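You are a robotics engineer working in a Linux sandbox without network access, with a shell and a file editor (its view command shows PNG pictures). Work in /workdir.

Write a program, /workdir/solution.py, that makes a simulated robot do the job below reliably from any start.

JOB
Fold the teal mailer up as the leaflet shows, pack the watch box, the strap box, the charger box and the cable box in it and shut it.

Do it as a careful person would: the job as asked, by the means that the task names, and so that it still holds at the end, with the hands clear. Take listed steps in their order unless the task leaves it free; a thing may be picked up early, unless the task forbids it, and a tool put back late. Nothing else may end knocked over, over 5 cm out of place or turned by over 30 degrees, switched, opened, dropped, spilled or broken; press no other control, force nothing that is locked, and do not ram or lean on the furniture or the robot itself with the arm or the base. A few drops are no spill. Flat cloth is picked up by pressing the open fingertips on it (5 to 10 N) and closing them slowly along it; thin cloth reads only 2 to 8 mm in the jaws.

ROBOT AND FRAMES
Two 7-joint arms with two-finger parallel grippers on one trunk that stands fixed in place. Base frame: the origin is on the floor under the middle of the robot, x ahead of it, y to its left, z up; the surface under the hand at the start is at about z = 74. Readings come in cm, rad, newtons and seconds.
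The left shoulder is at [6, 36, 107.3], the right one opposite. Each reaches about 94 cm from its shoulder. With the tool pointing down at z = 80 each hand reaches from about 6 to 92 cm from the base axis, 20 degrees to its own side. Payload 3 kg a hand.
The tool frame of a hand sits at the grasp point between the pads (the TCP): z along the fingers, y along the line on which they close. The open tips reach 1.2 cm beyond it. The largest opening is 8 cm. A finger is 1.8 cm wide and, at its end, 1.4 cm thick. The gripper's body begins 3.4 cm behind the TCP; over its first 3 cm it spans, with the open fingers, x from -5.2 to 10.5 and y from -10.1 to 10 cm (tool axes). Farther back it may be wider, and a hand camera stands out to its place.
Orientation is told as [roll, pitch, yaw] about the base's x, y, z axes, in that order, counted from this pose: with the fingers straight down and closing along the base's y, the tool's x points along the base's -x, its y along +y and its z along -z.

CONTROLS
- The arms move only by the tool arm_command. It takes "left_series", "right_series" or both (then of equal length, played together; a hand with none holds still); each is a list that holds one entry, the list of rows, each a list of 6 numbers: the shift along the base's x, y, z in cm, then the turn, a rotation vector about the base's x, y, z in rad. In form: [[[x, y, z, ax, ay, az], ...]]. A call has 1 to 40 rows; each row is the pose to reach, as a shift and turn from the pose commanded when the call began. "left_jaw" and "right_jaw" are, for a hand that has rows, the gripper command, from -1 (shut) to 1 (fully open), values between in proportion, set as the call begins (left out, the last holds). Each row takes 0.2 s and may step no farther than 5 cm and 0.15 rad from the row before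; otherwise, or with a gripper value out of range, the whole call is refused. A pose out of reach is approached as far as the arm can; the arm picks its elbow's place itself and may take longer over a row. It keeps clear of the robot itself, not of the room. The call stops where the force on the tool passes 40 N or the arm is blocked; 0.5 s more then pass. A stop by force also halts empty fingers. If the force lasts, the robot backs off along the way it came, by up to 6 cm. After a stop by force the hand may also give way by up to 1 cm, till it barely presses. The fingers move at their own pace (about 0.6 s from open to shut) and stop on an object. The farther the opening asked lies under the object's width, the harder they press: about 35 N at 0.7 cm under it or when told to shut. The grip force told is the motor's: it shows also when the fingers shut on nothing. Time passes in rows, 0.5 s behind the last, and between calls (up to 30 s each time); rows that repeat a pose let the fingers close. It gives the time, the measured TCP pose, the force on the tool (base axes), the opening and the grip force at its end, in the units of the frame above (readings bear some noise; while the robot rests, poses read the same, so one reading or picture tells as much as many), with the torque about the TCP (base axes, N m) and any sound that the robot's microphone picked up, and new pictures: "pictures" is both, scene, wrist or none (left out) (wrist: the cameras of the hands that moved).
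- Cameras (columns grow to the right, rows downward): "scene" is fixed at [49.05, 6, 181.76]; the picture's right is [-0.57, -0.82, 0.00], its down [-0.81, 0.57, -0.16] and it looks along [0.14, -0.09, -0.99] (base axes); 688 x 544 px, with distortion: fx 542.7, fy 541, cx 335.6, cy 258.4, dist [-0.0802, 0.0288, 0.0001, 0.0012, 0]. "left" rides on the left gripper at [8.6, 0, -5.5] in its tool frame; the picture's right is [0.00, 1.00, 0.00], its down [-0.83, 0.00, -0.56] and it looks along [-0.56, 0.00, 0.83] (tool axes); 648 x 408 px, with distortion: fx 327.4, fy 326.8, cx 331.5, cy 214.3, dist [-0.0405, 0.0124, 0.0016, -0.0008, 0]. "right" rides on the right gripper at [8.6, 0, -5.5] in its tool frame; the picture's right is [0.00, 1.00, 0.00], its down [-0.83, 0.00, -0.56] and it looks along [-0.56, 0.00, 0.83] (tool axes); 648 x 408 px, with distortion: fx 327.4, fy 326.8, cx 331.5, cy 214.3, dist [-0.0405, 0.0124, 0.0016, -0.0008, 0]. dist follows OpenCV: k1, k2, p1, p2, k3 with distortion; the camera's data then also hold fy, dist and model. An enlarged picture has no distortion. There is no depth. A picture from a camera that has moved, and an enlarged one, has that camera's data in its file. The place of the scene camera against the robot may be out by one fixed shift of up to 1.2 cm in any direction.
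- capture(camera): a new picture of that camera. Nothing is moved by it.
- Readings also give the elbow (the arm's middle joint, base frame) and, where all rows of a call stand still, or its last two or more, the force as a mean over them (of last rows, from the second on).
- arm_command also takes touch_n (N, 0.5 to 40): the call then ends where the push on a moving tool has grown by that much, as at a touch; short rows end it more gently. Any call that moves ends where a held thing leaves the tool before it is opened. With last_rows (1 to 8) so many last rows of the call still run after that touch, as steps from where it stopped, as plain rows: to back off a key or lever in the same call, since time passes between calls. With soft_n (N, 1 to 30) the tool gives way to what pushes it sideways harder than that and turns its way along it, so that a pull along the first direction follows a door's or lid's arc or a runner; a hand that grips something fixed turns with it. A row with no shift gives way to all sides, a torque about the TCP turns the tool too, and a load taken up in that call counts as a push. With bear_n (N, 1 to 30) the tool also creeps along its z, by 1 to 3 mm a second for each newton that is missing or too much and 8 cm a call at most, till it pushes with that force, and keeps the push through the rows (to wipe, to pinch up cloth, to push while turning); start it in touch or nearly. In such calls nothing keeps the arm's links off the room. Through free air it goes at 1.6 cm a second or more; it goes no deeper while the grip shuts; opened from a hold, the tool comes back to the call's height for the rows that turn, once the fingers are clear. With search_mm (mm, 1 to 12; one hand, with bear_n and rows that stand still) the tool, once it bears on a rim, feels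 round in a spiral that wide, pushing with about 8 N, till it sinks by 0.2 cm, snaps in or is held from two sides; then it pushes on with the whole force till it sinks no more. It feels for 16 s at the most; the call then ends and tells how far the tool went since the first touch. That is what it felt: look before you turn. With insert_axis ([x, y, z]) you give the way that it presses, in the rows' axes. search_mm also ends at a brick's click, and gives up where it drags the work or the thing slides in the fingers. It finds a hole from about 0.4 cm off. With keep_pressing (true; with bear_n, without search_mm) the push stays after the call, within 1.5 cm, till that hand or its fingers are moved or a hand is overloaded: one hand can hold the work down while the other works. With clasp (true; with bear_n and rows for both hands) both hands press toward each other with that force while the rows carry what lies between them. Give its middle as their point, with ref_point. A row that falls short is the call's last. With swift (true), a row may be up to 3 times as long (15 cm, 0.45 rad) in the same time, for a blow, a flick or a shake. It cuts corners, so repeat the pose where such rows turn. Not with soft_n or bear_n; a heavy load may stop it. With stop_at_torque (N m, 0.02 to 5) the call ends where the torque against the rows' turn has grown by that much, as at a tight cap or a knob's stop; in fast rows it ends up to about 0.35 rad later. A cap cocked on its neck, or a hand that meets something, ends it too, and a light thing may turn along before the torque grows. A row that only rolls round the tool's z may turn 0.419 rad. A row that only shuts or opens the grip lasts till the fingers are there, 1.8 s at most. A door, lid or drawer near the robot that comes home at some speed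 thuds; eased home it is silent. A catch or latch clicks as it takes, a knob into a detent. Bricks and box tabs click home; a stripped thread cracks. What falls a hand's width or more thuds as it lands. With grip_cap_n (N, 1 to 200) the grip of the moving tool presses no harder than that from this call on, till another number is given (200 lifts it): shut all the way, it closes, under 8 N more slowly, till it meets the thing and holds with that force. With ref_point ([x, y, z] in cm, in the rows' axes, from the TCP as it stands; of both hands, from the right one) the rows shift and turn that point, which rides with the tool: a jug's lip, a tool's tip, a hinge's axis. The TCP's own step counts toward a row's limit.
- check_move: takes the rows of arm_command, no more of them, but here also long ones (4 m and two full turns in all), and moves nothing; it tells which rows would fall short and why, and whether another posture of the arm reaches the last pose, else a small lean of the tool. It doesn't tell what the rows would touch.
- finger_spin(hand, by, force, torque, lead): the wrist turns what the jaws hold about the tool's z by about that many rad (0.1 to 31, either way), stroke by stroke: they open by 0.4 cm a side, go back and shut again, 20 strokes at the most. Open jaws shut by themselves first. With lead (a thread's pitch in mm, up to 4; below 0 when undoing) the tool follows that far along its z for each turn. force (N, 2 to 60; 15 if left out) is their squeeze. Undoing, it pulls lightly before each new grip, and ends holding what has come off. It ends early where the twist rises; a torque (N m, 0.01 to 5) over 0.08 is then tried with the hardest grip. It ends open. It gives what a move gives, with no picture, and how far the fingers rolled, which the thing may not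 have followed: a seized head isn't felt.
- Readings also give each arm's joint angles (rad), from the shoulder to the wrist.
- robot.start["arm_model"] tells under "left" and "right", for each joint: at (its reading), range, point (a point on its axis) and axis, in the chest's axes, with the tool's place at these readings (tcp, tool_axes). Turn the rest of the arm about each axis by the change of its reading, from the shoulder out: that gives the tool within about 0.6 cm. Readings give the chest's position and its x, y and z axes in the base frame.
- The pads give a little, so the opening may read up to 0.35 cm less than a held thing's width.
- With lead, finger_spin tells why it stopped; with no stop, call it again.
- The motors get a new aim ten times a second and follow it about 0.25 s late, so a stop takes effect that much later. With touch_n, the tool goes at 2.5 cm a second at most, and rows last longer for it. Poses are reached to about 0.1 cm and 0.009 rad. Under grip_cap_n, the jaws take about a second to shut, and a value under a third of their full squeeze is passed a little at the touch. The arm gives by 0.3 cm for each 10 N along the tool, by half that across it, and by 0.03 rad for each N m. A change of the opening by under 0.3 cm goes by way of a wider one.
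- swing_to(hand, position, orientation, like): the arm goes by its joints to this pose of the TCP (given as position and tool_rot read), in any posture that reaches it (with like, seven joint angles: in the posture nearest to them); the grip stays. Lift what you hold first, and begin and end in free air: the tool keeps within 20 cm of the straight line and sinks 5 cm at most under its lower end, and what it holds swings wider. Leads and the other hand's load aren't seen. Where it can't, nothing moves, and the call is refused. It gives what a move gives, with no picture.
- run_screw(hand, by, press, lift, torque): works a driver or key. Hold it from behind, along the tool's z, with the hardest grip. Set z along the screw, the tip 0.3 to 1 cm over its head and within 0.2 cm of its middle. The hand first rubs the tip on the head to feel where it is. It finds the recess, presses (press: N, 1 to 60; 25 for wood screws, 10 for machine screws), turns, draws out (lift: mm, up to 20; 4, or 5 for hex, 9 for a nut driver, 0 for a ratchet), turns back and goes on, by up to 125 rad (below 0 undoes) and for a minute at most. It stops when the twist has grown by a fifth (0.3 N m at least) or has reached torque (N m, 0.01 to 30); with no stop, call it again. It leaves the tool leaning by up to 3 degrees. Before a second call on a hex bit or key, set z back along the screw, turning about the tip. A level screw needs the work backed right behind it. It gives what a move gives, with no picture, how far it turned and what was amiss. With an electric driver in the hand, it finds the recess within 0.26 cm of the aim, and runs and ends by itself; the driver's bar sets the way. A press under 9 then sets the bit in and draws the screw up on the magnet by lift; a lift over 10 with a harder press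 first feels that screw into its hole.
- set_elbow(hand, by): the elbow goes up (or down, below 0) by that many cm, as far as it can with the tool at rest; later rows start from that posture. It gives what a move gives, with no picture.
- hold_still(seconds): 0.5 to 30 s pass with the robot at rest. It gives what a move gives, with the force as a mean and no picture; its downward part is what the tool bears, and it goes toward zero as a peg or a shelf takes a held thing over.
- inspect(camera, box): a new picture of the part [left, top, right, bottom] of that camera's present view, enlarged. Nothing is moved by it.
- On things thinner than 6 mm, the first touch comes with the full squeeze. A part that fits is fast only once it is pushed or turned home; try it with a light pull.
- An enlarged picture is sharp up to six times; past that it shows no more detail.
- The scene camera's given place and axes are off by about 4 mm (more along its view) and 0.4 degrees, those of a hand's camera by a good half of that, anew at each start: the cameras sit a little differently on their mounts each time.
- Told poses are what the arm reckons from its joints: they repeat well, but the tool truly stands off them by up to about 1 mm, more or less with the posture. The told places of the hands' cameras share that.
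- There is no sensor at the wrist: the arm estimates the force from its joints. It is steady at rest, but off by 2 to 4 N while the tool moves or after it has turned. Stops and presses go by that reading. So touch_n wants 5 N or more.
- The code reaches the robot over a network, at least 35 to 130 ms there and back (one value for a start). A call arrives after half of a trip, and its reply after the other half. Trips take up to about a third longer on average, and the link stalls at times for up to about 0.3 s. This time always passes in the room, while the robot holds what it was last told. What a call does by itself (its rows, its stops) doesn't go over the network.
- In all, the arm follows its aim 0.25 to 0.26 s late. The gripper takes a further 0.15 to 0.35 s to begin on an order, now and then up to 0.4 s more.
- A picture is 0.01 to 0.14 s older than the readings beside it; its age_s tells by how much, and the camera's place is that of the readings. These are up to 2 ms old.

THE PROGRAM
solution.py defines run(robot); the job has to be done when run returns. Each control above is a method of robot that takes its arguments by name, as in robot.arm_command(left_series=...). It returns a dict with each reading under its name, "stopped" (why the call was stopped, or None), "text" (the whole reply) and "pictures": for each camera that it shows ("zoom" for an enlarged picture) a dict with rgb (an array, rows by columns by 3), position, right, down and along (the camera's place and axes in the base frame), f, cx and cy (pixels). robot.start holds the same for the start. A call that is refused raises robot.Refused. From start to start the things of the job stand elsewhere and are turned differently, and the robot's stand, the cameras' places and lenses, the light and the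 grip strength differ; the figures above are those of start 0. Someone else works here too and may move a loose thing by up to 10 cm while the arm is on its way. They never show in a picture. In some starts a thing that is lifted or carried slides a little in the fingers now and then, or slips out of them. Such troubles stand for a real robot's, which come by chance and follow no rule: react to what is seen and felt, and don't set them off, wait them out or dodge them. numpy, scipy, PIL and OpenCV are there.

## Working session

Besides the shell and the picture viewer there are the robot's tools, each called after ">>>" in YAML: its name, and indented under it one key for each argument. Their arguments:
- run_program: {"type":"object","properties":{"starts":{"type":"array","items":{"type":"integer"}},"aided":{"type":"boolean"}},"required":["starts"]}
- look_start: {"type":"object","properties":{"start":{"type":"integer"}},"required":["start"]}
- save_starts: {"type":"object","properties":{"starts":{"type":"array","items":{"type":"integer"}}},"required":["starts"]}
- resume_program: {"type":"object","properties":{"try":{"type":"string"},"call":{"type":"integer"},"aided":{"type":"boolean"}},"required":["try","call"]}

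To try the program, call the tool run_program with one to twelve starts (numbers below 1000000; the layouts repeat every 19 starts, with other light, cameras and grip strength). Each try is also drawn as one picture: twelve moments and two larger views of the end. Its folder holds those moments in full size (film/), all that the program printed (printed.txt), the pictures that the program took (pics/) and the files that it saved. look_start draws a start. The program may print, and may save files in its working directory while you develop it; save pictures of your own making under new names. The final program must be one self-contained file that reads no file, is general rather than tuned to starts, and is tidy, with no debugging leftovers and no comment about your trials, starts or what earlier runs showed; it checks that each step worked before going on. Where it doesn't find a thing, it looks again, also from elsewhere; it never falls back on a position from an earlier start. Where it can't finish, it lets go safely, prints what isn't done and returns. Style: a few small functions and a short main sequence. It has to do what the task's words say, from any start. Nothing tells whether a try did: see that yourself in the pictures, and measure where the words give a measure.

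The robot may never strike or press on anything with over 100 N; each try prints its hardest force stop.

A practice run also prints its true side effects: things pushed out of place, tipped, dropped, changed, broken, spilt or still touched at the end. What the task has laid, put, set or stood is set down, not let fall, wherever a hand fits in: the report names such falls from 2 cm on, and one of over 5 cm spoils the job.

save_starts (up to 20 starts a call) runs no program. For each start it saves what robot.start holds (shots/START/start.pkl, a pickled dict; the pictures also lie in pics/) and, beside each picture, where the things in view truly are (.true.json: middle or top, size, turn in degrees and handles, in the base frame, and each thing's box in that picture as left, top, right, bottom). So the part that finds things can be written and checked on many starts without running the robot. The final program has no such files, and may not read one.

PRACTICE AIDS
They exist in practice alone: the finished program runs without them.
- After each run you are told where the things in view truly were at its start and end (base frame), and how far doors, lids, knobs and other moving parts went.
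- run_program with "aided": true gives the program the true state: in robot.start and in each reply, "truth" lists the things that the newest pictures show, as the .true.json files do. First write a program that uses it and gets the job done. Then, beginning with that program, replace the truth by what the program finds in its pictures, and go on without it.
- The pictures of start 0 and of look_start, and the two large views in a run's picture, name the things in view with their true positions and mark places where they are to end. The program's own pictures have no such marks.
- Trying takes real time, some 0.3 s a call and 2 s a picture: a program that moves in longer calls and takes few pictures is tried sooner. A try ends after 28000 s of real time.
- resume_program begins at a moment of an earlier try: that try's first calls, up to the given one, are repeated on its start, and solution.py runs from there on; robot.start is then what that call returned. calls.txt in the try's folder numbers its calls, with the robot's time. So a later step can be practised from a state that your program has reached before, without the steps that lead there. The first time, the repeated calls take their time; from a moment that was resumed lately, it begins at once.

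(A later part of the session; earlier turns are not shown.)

```bash
cd /workdir; ls; ls dev; wc -l dev/c1.py dev/c2.py dev/c3.py
```

```text
__pycache__
dev
final.py
lg.sh
lk.py
mk.sh
mont.py
pics
runs
shots
solution.py
start0
tools.py
view
c1.py
c2.py
c3.py
carry.py
dbg.py
e1.py
e2.py
e3.py
earopt.py
geo.py
good_065.py
handpic.py
kin.py
lay.py
lib0.py
lib1.py
m.py
mkres.py
res.py
shuts.py
sides.py
st.py
st_046.py
st_051.py
vt.py
  305 dev/c1.py
  219 dev/c2.py
  565 dev/c3.py
 1089 total
```

```bash
cd /workdir; cat dev/c3.py
```

```text
# ---------------------------------------------------------------- the small boxes

def box_grip(scene, name, box, h):
    """The hand's pose for the box. Close to the folded mailer it leans, so that its palm clears the wall."""
    yaw = wrap(box.yaw, 90) if name == 'charger box' else wrap(box.yaw + 45 * SIDE[h], 180) - 45 * SIDE[h]
    jaws, out = hand(yaw)[:, 1], box.origin - frame(scene.mailer).origin
    lean = 8 * jaws * (jaws @ out) / np.linalg.norm(out) * ('back' in scene.mailer and np.linalg.norm(out) < 21)
    return box.point([0, 0, BOXES[name][2] - .85 + TIP]), hand(yaw, *lean[:2])


def holds(rig, h, name):
    return abs(rig.width(h) - BOXES[name][1] + .15) < .5


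def look_closely(rig, scene, name, box, h):
    """Brings the open hand over the box, follows it if it has moved, and gives its frame."""
    for height in (11, 16, 22, 11):
        rig.travel({h: up(box_grip(scene, name, box, h), height)}, top=height + 3, jaw=BOXES[name][1] + 2.2)
        seen = scene.box_in([scene.view(h)], name)
        shift = np.linalg.norm(seen.origin - box.origin) if seen else np.inf
        if shift < 2:
            return seen
        box = seen if shift < 13 else box
    raise Trouble(f'the {name} was not seen from close by')


def pick(rig, scene, name):
    """Lifts the box from the table and tells with which hand."""
    box = scene.find_box(name)
    h = 'left' if box.origin[1] > 0 else 'right'
    grip = box_grip(scene, name, look_closely(rig, scene, name, box, h), h)
    rig.travel({h: up(grip, 2.5)}, top=11)
    rig.move(h, grip, step=1.2, touch_n=15)
    rig.move(h, grip, hold=5, jaw=0)
    if holds(rig, h, name):
        rig.move(h, up(grip, 3), step=1.5)
    if not holds(rig, h, name):
        raise Trouble(f'the {name} was not gripped')
    return h


def set_down(rig, h, name, pose):
    """Lowers the box to the pose and leaves it there."""
    rig.move(h, pose, step=1.2)
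    if not holds(rig, h, name):
        raise Trouble(f'the {name} slipped')
    rig.move(h, pose, hold=4, jaw=BOXES[name][1] + .5)
    rig.move(h, up(pose, 7), step=2)


def footprint(name, M):
    faces = mailer_faces({}, Z) if name == 'mailer' else box_faces(BOXES[name])[:1]
    return [M.point(face) for face in faces]


def parking_spot(boxes, name, free):
    """The nearest place for the box, on its side of the table, that is free and leaves the fingers room beside the other boxes."""
    others = morph(paint([footprint(n, box)[0] for n, box in boxes.items() if n != name]), cv2.MORPH_DILATE, 6)
    room, here = np.ones(np.int32((A(BOXES[name][:2]) + 1.5) * SCALE)), boxes[name].origin
    spots = GRID[(cv2.erode(np.uint8(free & ~others), room) > 0) & (GRID[..., 1] * here[1] > 0)]
    if not len(spots):
        raise Trouble(f'there is no room to put the {name} aside')
    return spots[np.argmin(np.linalg.norm(spots - here, axis=1))]


def park(rig, scene, name, x, y):
    h = pick(rig, scene, name)
    spot = box_grip(scene, name, Frame(x, y, 0), h)
    rig.go({h: rig.route(h, up(spot, 3), 5.5)}, step=2.5)
    set_down(rig, h, name, up(spot, .1))


# For each box: the way of the hand in the mailer, which ends where it lets go; the hand's turn; its lean away from the lid.
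PLACES = {'watch box': ([(.8, 0, 4.3)], 90, 11),
          'strap box': ([(.9, 0, 4.7)], 90, 10),
          'charger box': ([(-2.6, 2.9, 3.15), (-2.1, 2.9, 3.15)], 0, 0),
          'cable box': ([(-2.1, -2.9, 3.45)], 0, 0)}


def pack(rig, scene, name):
    """Carries the box low over the table and lowers it into the mailer. If it meets the rim, it goes back where it lay."""
    M, (stops, yaw, lean) = frame(scene.mailer), PLACES[name]
    h = pick(rig, scene, name)
    s, (x, y, _), R, lifted = SIDE[h], stops[0], hand(-yaw * SIDE[h], -lean), rig.aim[h]
    way = rig.route(h, M.pose([-2.5, 22 * s, 6.5], R), 5.5 if abs(M.local(lifted[0])[1]) > 15 else 10)
    way += [M.pose(p, R) for p in ((-2.5, 17 * s, 10), (-2.5, y, 10), (x, y, 9.5))]
    rig.move(h, way, step=2.5)
    if not holds(rig, h, name):
        raise Trouble(f'the {name} slipped')
    with suppress(Trouble):
        rig.move(h, [M.pose(p, R) for p in stops], step=1.2, touch_n=10)
    if rig.height(h) > 6:
        rig.move(h, way[::-1] + [lifted], step=2.5)
        set_down(rig, h, name, up(lifted, -2.9))
        raise Trouble(f'the {name} did not go in')
    set_down(rig, h, name, rig.aim[h])


def make_room(rig, scene):
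    """Pushes the watch box, with the strap box on it, to the back wall."""
    path = [frame(scene.mailer).pose([x, 0, z], hand()) for x, z in ((-3.6, 9), (-3.6, 2.9), (.4, 2.9), (-1, 2.9), (-1, 9))]
    rig.travel({'right': path[0]}, top=14, jaw=0)
    rig.move('right', path[1:], step=1, touch_n=10)


def in_mailer(scene, name):
    """The box's x in the mailer if it lies inside, else None."""
    x, y, _ = frame(scene.mailer).local(scene.find_box(name, CARD + 1.8 * (name == 'strap box')).origin)
    return x if abs(x) < 5.5 and abs(y) < 8 else None


# ---------------------------------------------------------------- sliding the flat blank

HUB = A([5., 0, 0])
DRAG_SPOTS = [((0, 18.5), (0, -18.5)), ((24.8, 0), (-8.3, 0)), ((18, 10.6), (-8.3, -11.3)), ((18, -10.6), (-8.3, 11.3))]


def blend(M, goal, shift, spin):
    """The frame whose hub and turn have come these shares of the way from M to the goal."""
    yaw = M.yaw + spin * wrap(goal.yaw - M.yaw)
    return Frame(*(M.point(HUB) + shift * (goal.point(HUB) - M.point(HUB)) - turn(Z, yaw) @ HUB)[:2], yaw)


def edge_place(scene):
    """Where the blank's front wall hangs over the table's edge, so that a finger gets under it."""
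    return Frame(np.clip(51, scene.edge + 5, scene.edge + 7.5), -6, -10)


def work_place(scene):
    return Frame(max(58, scene.edge + 8), 0, 0)


def tracks(M, goal, spots):
    """The ways that the two pressed spots take from M to the goal."""
    return {h: A([blend(M, goal, u, u).point([*spot, CARD]) for u in arc(0, 1, 9)]) for h, spot in zip(SIDE, spots)}


def next_stroke(scene, M):
    """The goal and the spots to press for the longest stroke toward the edge; large turns are made in the middle of the table."""
    end = edge_place(scene)
    spin, middle = abs(wrap(end.yaw - M.yaw)), Frame(scene.edge + 13, scene.left_end - 43, end.yaw)
    goals = [(end, 12)] * int(spin < 45) + [(blend(M, middle, 1, share), 10 * share) for share in arc(.1, 1, 10) if spin > 10]

    def worth(goal, gain, spots):
        left, right = tracks(M, goal, spots).values()
        room = min(left[:, 0].min() - scene.edge - 1.5, right[:, 0].min() - scene.edge - 1.5, (left - right)[:, 1].min() - 22,
                   77 - np.hypot(*(left[:, :2] - shoulder('left')).T).max(), 77 - np.hypot(*(right[:, :2] - shoulder('right')).T).max())
        return 10 * min(room, 0) + gain + .1 * room

    goal, _, spots = max(((*g, spots[::way]) for g in goals for spots in DRAG_SPOTS for way in (1, -1)), key=lambda s: worth(*s))
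    return goal, spots


def at_edge(scene, M):
    x, y, _ = edge_place(scene).local(M.origin)
    return -1.2 < x < .7 and abs(y) < 2 and abs(wrap(M.yaw - edge_place(scene).yaw)) < 4


def lane(scene):
    """The part of the table that the blank and the fingers will need."""
    places, work = [frame(scene.mailer)], work_place(scene)
    while not at_edge(scene, places[-1]) and len(places) < 9:
        places.append(next_stroke(scene, places[-1])[0])
    sweep = [blend(a, b, u, u) for a, b in zip(places, places[1:] + [work]) for u in arc(0, 1, 8)]
    hands = work.point([(-12, 18, 0), (24, 18, 0), (24, -18, 0), (-12, -18, 0)])
    return morph(paint([face for M in sweep for face in footprint('mailer', M)] + [hands]), cv2.MORPH_DILATE, 6)


def lowest_corner(R, gap=0):
    """The corner or edge of the fingertips (tool frame) that meets the table first."""
    corners = A([[x, y, TIP] for x in (-.9, .9) for y in (-1.4 - gap / 2, 1.4 + gap / 2)])
    return corners[corners @ R[2] < (corners @ R[2]).min() + .02].mean(0)


def drag(rig, scene):
    """Presses a fingertip of each hand lightly on the blank and slides it one stroke on."""
    M, turns = frame(scene.mailer), {h: hand(-83 * s, -8, 14 * s) for h, s in SIDE.items()}
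    paths = {h: [(p - turns[h] @ lowest_corner(turns[h]) - .3 * Z, turns[h]) for p in track]
             for h, track in tracks(M, *next_stroke(scene, M)).items()}
    rig.travel({h: up(path[0], 1.8) for h, path in paths.items()}, top=12, jaw=0)
    rig.go({h: path[0] for h, path in paths.items()}, step=1)
    rig.go({h: path[1:] for h, path in paths.items()}, step=.8)
    rig.go({h: up(path[-1], 3) for h, path in paths.items()}, step=2)
    rig.go({h: up(path[-1], 24) for h, path in paths.items()})


def bring_to_edge(rig, scene):
    """Clears the way and slides the blank until its front wall hangs over the table's edge."""
    for _ in range(16):
        way, boxes = lane(scene), {name: scene.find_box(name) for name in BOXES}
        blocking = [name for name in BOXES if (paint(footprint(name, boxes[name])) & way).sum() > 2 * SCALE ** 2]
        if blocking:
            name = blocking[0]
            bare = scene.bare_table() | morph(paint(footprint(name, boxes[name])), cv2.MORPH_DILATE, 4)
            attempt(rig, park, rig, scene, name, *parking_spot(boxes, name, bare & ~way)[:2])
        elif at_edge(scene, frame(scene.mailer)):
            return
        else:
            attempt(rig, drag, rig, scene)
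        scene.find_mailer()
    raise Trouble('the blank did not come to the edge of the table')


# ---------------------------------------------------------------- front and back wall

def bear_down(rig, h, pose, force):
    """Sets the fingertips down at the pose and keeps them pressing."""
    rig.move(h, up(pose, .25), step=.7)
    rig.move(h, rig.aim[h], hold=6, bear_n=force, insert_axis=[0, 0, -1], keep_pressing=True)


def hold_down(rig, h, M, spot, R, force, gap=0):
    pose = M.pose([*spot, CARD], R, lowest_corner(R, gap))
    rig.travel({h: up(pose, 3)}, top=12, jaw=gap)
    bear_down(rig, h, pose, force)


def edge_pose(M, hinge, reach, a, depth, feed):
    """The left finger's side against the front edge of a part that stands at a, its tip depth below that edge."""
    edge = [hinge - reach * cosd(a) - MID * sind(a) + feed, 3, reach * sind(a) + MID * (1 - cosd(a))]
    return M.pose(edge, hand(0, -20), (-.9, 0, TIP - depth))


def crease_back(rig, scene):
    """Lifts the base against the back wall, so that the lid's far edge comes to stand off the table."""
    M = frame(scene.mailer)

    def lift(a, feed=.4):
        return edge_pose(M, HX, 2 * HX + WALL, a, 2.6, feed)

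    hold_down(rig, 'right', M, (7, -1), hand(0, 20, -10), 13)
    rig.travel({'left': up(lift(0, -1), 4)}, top=8, jaw=0)
    rig.move('left', [lift(0, -1), lift(0)], step=1.5)
    rig.move('left', [lift(a) for a in arc(0, 42, 8)], step=2)
    rig.move('left', [lift(a, feed) for a, feed in ((34, .3), (26, 0), (20, -1.5), (20, -4))], step=2)
    rig.move('right', up(rig.aim['right'], 1.8), step=.3)


def fold_front(rig, scene):
    M = frame(scene.mailer)

    def push(a, feed=.5):
        if a <= 70:
            return edge_pose(M, -HX, WALL, a, np.interp(a, [30, 70], [2.6, 1.1]), feed)
        spot = [-HX - 4.7 * cosd(a) + (feed - MID) * sind(a), 3, MID + 4.7 * sind(a) + (.4 * feed - MID) * cosd(a)]
        return M.pose(spot, hand(0, -np.interp(a, [70, 120], [20, 30])), (-.9, 0, TIP))

    hold_down(rig, 'right', M, (-1.3, -2), hand(0, 45, -8), 16)
    rig.travel({'left': up(push(0, -1), 4)}, top=8, jaw=0)
    rig.move('left', [push(0, -1), push(0)], step=1.5)
    rig.move('left', [push(a) for a in arc(0, 70, 8)], step=1)
    rig.move('left', [push(a) for a in arc(80, 140, 7)], step=1)
    rig.wait(6)
    rig.move('left', [push(a, 0) for a in arc(130, 80)] + [push(70, -2), up(push(70, -2), 5)], step=1.5)


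def fold_back(rig, scene):
    """Raises the lid by its far edge and then, ever nearer to the crease, bends the back wall over.

    The lid's own crease must stay stiff. So the finger slides up the edge as it lifts, which keeps the lid
    from buckling, and it begins its way down the lid while it eases off.
    """
    M, start = frame(scene.mailer), np.clip(scene.mailer['tilt'] + scene.mailer['back'], 9, 80)

    def lift(a, feed=0):
        R = hand(0, *np.interp(a, [30, 60], [1, 0]) * A([-2, -5]))
        edge = [HX - feed, 1, MID] + turn(Y, -a) @ [21.93, 0, -MID]
        return M.pose(edge, R, (.9, 0, TIP - np.interp(a, [13, 45, 90], [3, 1.7, 1.3])))

    def push(a, r, lean):
        return M.pose([HX, 1, MID] + turn(Y, -a) @ [r, 0, -MID], hand(0, lean), (.9, 0, TIP))

    hold_down(rig, 'left', M, (0, 18), hand(-90, 0, 16), 15, gap=6.5)
    rig.travel({'right': up(lift(start, -1.2), 3)}, top=22 * sind(start) + 5, jaw=0)
    rig.move('right', [lift(start, -1.2), lift(start, .1)], step=1.5)
    rig.move('right', [lift(a, .1) for a in arc(start, 90, 12)[1:]], step=2)
    rig.move('right', [push(99, 20.7, 3), push(108, 20.8, 8), push(118, 20.9, 15)], step=2)
    rig.move('right', [push(108, 18, 30), push(103, 14, 45)], step=2)
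    rig.move('right', [push(112, 11, 45), push(122, 8, 42), push(135, 5.5, 30)], step=2)
    rig.move('right', [push(145, 5, 25), push(152, 5, 18)], step=1)
    rig.wait(6)
    rig.move('right', [push(135, 6.5, 30), push(120, 11, 35), push(105, 17, 20), push(90, 20, 3), lift(72, -1), up(lift(72, -1), 4)], step=3)


# ---------------------------------------------------------------- ears and side walls

def front_grip(M, s, y=6.2):
    return M.pose([-HX, y * s, 4.5], hand(-90 * s, 0, (1.3 + 10 * y / 3) * s))


def take_front(rig, scene, h, y=6.2):
    """Pinches the front wall, slides the mailer to the place of work and holds it there."""
    M, goal, s = frame(scene.mailer), work_place(scene), SIDE[h]
    rig.travel({h: away(front_grip(M, s, y), 5)}, jaw=4.5)
    rig.move(h, front_grip(M, s, y), step=2)
    rig.move(h, rig.aim[h], hold=3, jaw=0)
    if not .05 < rig.width(h) < 1:
        raise Trouble('the front wall was not gripped')
    if np.linalg.norm(M.origin - goal.origin) > 1 or abs(wrap(M.yaw - goal.yaw)) > 3:
        rig.move(h, [up(front_grip(blend(M, goal, u, u), s, y), .1) for u in arc(0, 1)], step=1.5)
        M = goal
        scene.mailer.update(zip(('x', 'y', 'yaw'), M.values))
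    rig.move(h, up(front_grip(M, s, y), -.25), step=1)
    return M


def contact(R, way, low=-1.4, high=1.4):
    """The place (tool frame) where a fingertip that spans low to high in y meets a plane ahead of it."""
    points = A([[x, y, z] for x in (-.9, .9) for y in (low, high) for z in (0, TIP)])
    weight = np.exp(points @ R.T @ way / .12)
    return weight @ points / weight.sum()


def ear_pose(M, s, end, a, gap=0):
    """The finger that has turned the ear on side s of the front (end = -1) or back (end = 1) wall by a."""
    along, normal = A([-end * sind(a), s * cosd(a), 0]), A([-end * cosd(a), -s * sind(a), 0])
    spot = A([end * HX, 9 * s, 3]) + (4 + .15 * end) * along - MID * normal
    if end < 0:
        R = hand(s * np.interp(a, [100, 150], [0, 25]), 0, 15 * s)
        return M.pose(spot, R, contact(R, normal))
    yaw, x, y = (np.interp(a, [0, 70, 132], v) for v in ([145, 93, 10], [30, 8, -22], [17, 35, 30]))
    R = hand(-s * yaw, x, s * y)
    return M.pose(spot, R, contact(R, normal, s * gap / 2, s * (gap / 2 + 1.4)))


def fold_ears(rig, scene, h):
    M, s = take_front(rig, scene, OTHER[h]), SIDE[h]
    rig.travel({h: away(ear_pose(M, s, 1, -32, 7.6), 9)}, jaw=7.6)
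    rig.move(h, ear_pose(M, s, 1, -32, 7.6), step=2)
    rig.move(h, [ear_pose(M, s, 1, a, 7.6) for a in arc(-15, 40, 5)], step=1.5)
    rig.move(h, [ear_pose(M, s, 1, a, 2.5) for a in arc(55, 132, 7)], step=1.5, jaw=2.5)
    rig.wait(6)
    rig.move(h, [ear_pose(M, s, 1, a, 2.5) for a in arc(120, 60, 5)] + [away(ear_pose(M, s, 1, 60, 2.5), 7)], step=2)
    rig.travel({h: ear_pose(M, s, -1, -28)}, top=10, jaw=0)
    rig.move(h, [ear_pose(M, s, -1, a) for a in arc(-10, 146, 12)], step=1.5)
    rig.wait(6)
    rig.move(h, [ear_pose(M, s, -1, a) for a in arc(130, 70, 5)] + [up(ear_pose(M, s, -1, 70), 5)], step=2)


def tipped(M, pose, s, a):
    """The pose when the mailer is lifted a little and tipped about the edge of its base opposite to side s."""
    R, pivot = turn(M.R @ X, s * a), M.point([0, -s * HY, 0])
    return pivot + R @ (pose[0] - pivot) + (.11 * a - .25) * Z, R @ pose[1]


def lift_pose(M, s, a, tip=0, feed=.5):
    """The finger's side under the free edge of the side panel that stands at a while the base is tipped."""
    u = np.clip((a - 48) / 22, 0, 1)
    R = hand(-90 * s * (1 - u), 0, s * (28 - 8 * u))
    side = np.clip(4 * R.T @ [0, -s, 0], -1, 1) * [.9, 1.4, 0] + [0, 0, TIP - 2.6 + 1.1 * u]
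    edge = [-.8 * u, s * (2 * HY * cosd(tip) - HY + 12.08 * cosd(a) + MID * sind(a) - feed), 2 * HY * sind(tip) + 12.08 * sind(a)]
    return M.pose(edge, R, side)


def side_pose(M, s, y, z, gap, inset=0, lean=0):
    """The tip of the inner finger at y and z, across the side wall; inset is counted from its pad."""
    return M.pose([-.8, s * y, z], hand(0, 0, lean * s), (0, -s * (gap / 2 + inset), TIP))


def raise_side(rig, M, h):
    """Tips the mailer so that the finger gets under the side panel, and raises that."""
    s, holder = SIDE[h], OTHER[h]
    grip = front_grip(M, -s)
    rig.travel({h: lift_pose(M, s, 7, 10, -2.5)}, jaw=0)
    rig.move(holder, [tipped(M, grip, s, a) for a in arc(0, 11, 3)], step=1)
    rig.move(h, lift_pose(M, s, 7, 10), step=1)
    rig.move(h, [lift_pose(M, s, a, 10) for a in (16, 25)], step=1)
    rig.go({holder: [tipped(M, grip, s, tip) for tip in (7, 3.5, 0)],
            h: [lift_pose(M, s, a, tip) for a, tip in ((33, 7), (41, 3.5), (48, 0))]}, step=1)
    rig.move(h, [lift_pose(M, s, a) for a in arc(52, 70)], step=1.5)
    rig.move(h, [side_pose(M, s, HY + 10.6 * cosd(a) - .2, 10.6 * sind(a), 0, 1.4, 20) for a in (80, 90)], step=1.5)


def roll_lining(rig, M, h):
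    """Bends the lining inward with one finger; the other comes to stand outside the wall."""
    s = SIDE[h]
    rig.move(h, [side_pose(M, s, HY - 4.7 * sind(b) + MID * cosd(b) - .3, WALL + MID + 4.7 * cosd(b) + MID * sind(b), 4.6, 1.4, 20 - b / 3.5)
                 for b in arc(25, 70, 4)], step=1.5, jaw=4.6)
    rig.move(h, side_pose(M, s, 5.2, 6.5, 4.6), step=1)


def raise_rolled_side(rig, M, h, angle):
    """Straddles a side wall that has sprung back to the angle with its lining bent, and sets it upright again."""
    path = [side_pose(M, SIDE[h], HY + MID + 4.6 * cosd(a), 4.6 * sind(a), 4.6, -4.6, .7 * (90 - a)) for a in arc(angle - 12, 88)]
    rig.travel({h: away(path[0], 7)}, jaw=4.6)
    rig.move(h, path, step=1.2)


def press_rim(rig, M, h, y, gap, rounds, done):
    """Presses with the palm on the top of the side wall, which takes its time to give, until done."""
    for _ in range(rounds):
        with suppress(Trouble):
            rig.move(h, side_pose(M, SIDE[h], y, min(rig.height(h) - TIP, 1.9) - 1.4, gap), step=.4, hold=10)
        if done():
            return


def lock_lining(rig, M, h):
    """Presses the rim flat, then squeezes the lining to the wall and presses again, until both tabs have clicked."""
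    s, clicks = SIDE[h], rig.clicks

    def flat():
        return rig.height(h) < 2.8

    def locked():
        return rig.clicks >= clicks + 2

    press_rim(rig, M, h, 5.5, 4.6, 20, flat)
    for _ in range(4):
        rig.move(h, side_pose(M, s, 7.6, 2, 2.4), step=1, jaw=2.4)
        rig.move(h, side_pose(M, s, 8.52, 2, .92), step=1, hold=6, jaw=.8)
        press_rim(rig, M, h, 8.52, .92, 5, locked)
        rig.move(h, side_pose(M, s, 7.6, 1.7, 2.8), hold=3, jaw=3.5)
        press_rim(rig, M, h, 7.6, 2.8, 8, flat)
        if locked():
            return


def fold_side(rig, scene, h):
    """Raises the side wall, rolls its lining over the ears and presses the tabs into their slots."""
    M, folds = take_front(rig, scene, OTHER[h]), scene.mailer
    if folds.get(h + ' wall', 0) > 30 and folds[h + ' rim'] + folds[h + ' lining'] > 45:
        raise_rolled_side(rig, M, h, folds[h + ' wall'])
    else:
        raise_side(rig, M, h)
        roll_lining(rig, M, h)
    rig.move(h, [side_pose(M, SIDE[h], y, z, 4.6) for y, z in ((5.2, 3.6), (5.5, 2.3))], step=1)
    lock_lining(rig, M, h)
    rig.move(h, up(rig.aim[h], 7))


# ---------------------------------------------------------------- the lid

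def wing_pose(M, s, a):
    """The front finger that has turned the lid's wing by a; the rear finger stays behind the lid."""
    along, normal = A([-sind(a), s * cosd(a), 0]), A([-cosd(a), -s * sind(a), 0])
    R = hand(-90 * s, 0, 72 * s)
    return M.pose(A([HX + .3, 8.2 * s, 11.3]) + 3.9 * along - MID * normal, R, contact(R, normal, -3.25 * s, -4.65 * s))


def fold_wing(rig, scene, h):
    """Turns the wing round and squeezes it against the upright lid."""
    M, s = take_front(rig, scene, OTHER[h], 6.2 if h == 'right' else 2.6), SIDE[h]
    rig.travel({h: away(wing_pose(M, s, -30), 6)}, jaw=6.5)
    rig.move(h, wing_pose(M, s, -30), step=2)
    rig.move(h, [wing_pose(M, s, a) for a in arc(-10, 135, 12)], step=1.5)
    rig.move(h, M.pose([HX, 5.3 * s, 11.3], hand(-90 * s, 0, 72 * s), (0, 0, TIP)), step=1.5, hold=4, jaw=1.05)
    rig.wait(5)
    rig.move(h, [wing_pose(M, s, a) for a in arc(135, 80, 4)] + [away(wing_pose(M, s, 80), 7)], step=1.5, jaw=6.5)


def open_lid(rig, scene):
    """Lays the lid back by its flap, which is kept upright and so gets its bend too."""
    M = take_front(rig, scene, 'right', 2.6)

    def grip(a, tilt=0):
        T = turn(Y, -tilt)
        return M.pose(A([HX + .3 + 10.9 * sind(a), 4.3, WALL + MID + 10.9 * cosd(a)]) + 2.5 * T[:, 2], T @ hand(-90, 0, 10))

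    rig.travel({'left': away(grip(0), 5)}, top=27, jaw=6)
    rig.move('left', grip(0), step=2)
    rig.move('left', grip(0), hold=4, jaw=0)
    if rig.width('left') < .05:
        raise Trouble('the flap was not gripped')
    rig.move('left', [grip(a, np.interp(a, [0, 15, 104], [0, 12, 0])) for a in arc(5, 104, 11)], step=1.5)
    rig.wait(6)
    rig.move('left', [grip(a) for a in arc(95, 60, 4)], step=1.5)
    rig.move('left', grip(60), hold=3, jaw=6)
    rig.move('left', away(grip(60), 6))


def on_lid(a, r, flap=0, e=0):
    """The outer face of the lid, shut by a, r from its hinge; or of its flap, bent by flap, e farther on."""
    return A([HX, 0, WALL + MID]) + turn(Y, -a) @ (r * Z + turn(Y, -flap) @ [MID, 0, e])


def shut_lid(rig, scene):
    """Leads the lid over by a finger on its flap, tucks that behind the front wall and presses the lid home."""
    M = frame(scene.mailer)

    def tuck(a):
        flap = np.interp(a, [-55, -40, -15, 10, 64, 71], [59, 80, 106, 122, 122, 114])
        outer = 1.4 * (a + flap < 90)
        R = hand(90, -np.interp(a, [-55, -25, 50, 71], [14, 0, 0, 20]))
        return M.pose(on_lid(a, 10.9, flap, 2.5 + outer), R, (0, 2.2 + outer, TIP))

    def press(a):
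        return M.pose(on_lid(a, 8.8), hand(90), (0, -4, TIP))

    hold = M.pose([0, 9.05, 6.1], hand(90, 0, 74), (-.9, 0, TIP))
    rig.travel({'left': (hold[0] + M.R @ [0, 4, 3], hold[1])}, jaw=6)
    rig.move('left', up(hold, 1.2), step=1.2)
    bear_down(rig, 'left', hold, 16)
    rig.travel({'right': (tuck(-55)[0] + M.R @ [2.5, 0, 0], tuck(-55)[1])}, top=24, jaw=4.4)
    rig.move('right', [tuck(a) for a in arc(-55, 50, 12)], step=1.5)
    rig.move('right', [tuck(a) for a in (54, 59, 64, 67, 71)], step=1)
    rig.move('right', press(68), step=1, jaw=8)
    rig.move('right', [press(a) for a in arc(74, 95, 4)], step=.8)
    rig.wait(5)
    rig.move('right', up(rig.aim['right'], 8), step=1)


# ---------------------------------------------------------------- the job

def attempt(rig, action, *arguments):
    """Tries the action and frees the hands, whether it worked or not."""
    try:
        action(*arguments)
    except Trouble as trouble:
        print(f'{action.__name__}: {trouble}')
    rig.let_go()


def achieve(rig, scene, folds, done, action, *arguments):
    """Repeats the action until a fresh look, which expects the folds at these angles, finds it done."""
    for _ in range(4):
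        attempt(rig, action, rig, scene, *arguments)
        scene.find_mailer(folds, sides=bool(folds))
        if done(scene.mailer):
            return
    raise Trouble(f'{" ".join([action.__name__, *arguments])} did not work')


def fold_mailer(rig, scene):
    scene.find_table()
    scene.find_mailer()
    bring_to_edge(rig, scene)
    scene.find_mailer(sides=True)
    achieve(rig, scene, {'tilt': 12, 'back': 1}, lambda m: m['tilt'] + m['back'] > 8, crease_back)
    achieve(rig, scene, {'front': 81, 'tilt': 12, 'back': 1}, lambda m: m['front'] > 68, fold_front)
    achieve(rig, scene, {'back': 82, 'tilt': 0, 'lid': 0, 'front': 81}, lambda m: m['back'] > 68, fold_back)
    for h in ('right', 'left'):
        ears = {h + ' front ear': 85, h + ' back ear': 75}
        achieve(rig, scene, {**ears, 'front': 85, 'back': 80}, lambda m: min(m[ear] for ear in ears) > 55, fold_ears, h)
    for h in ('left', 'right'):
        scene.mailer.update({h + ' front ear': 90, h + ' back ear': 90})
        side = {h + ' wall': 90, h + ' rim': 85, h + ' lining': 95, 'front': 88, 'back': 86}
        achieve(rig, scene, side, lambda m: m[h + ' wall'] > 80, fold_side, h)
    for h in ('right', 'left'):
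        achieve(rig, scene, {h + ' wing': 96, 'lid': 0}, lambda m: m[h + ' wing'] > 80, fold_wing, h)
    achieve(rig, scene, {'lid': -55, 'flap': 59}, lambda m: m['lid'] < -45, open_lid)


def pack_box(rig, scene, name):
    achieve(rig, scene, {}, lambda m: in_mailer(scene, name) is not None, pack, name)
    if name == 'strap box':
        with suppress(Trouble):  # without the room, the other boxes go on top
            achieve(rig, scene, {}, lambda m: (in_mailer(scene, name) or 0) > 2, make_room)


def run(robot):
    rig = Rig(robot)
    scene = Scene(rig)
    left_to_do = ['folding the mailer', *(f'packing the {name}' for name in PLACES), 'shutting the mailer']
    try:
        fold_mailer(rig, scene)
        for name in PLACES:
            left_to_do.pop(0)
            pack_box(rig, scene, name)
        left_to_do.pop(0)
        achieve(rig, scene, {'lid': 90, 'flap': 90, 'back': 90, 'front': 90}, lambda m: m['lid'] > 82, shut_lid)
    except Trouble as trouble:
        print(f'Stopped, as {trouble}. Not done: {", ".join(left_to_do)}.')
```

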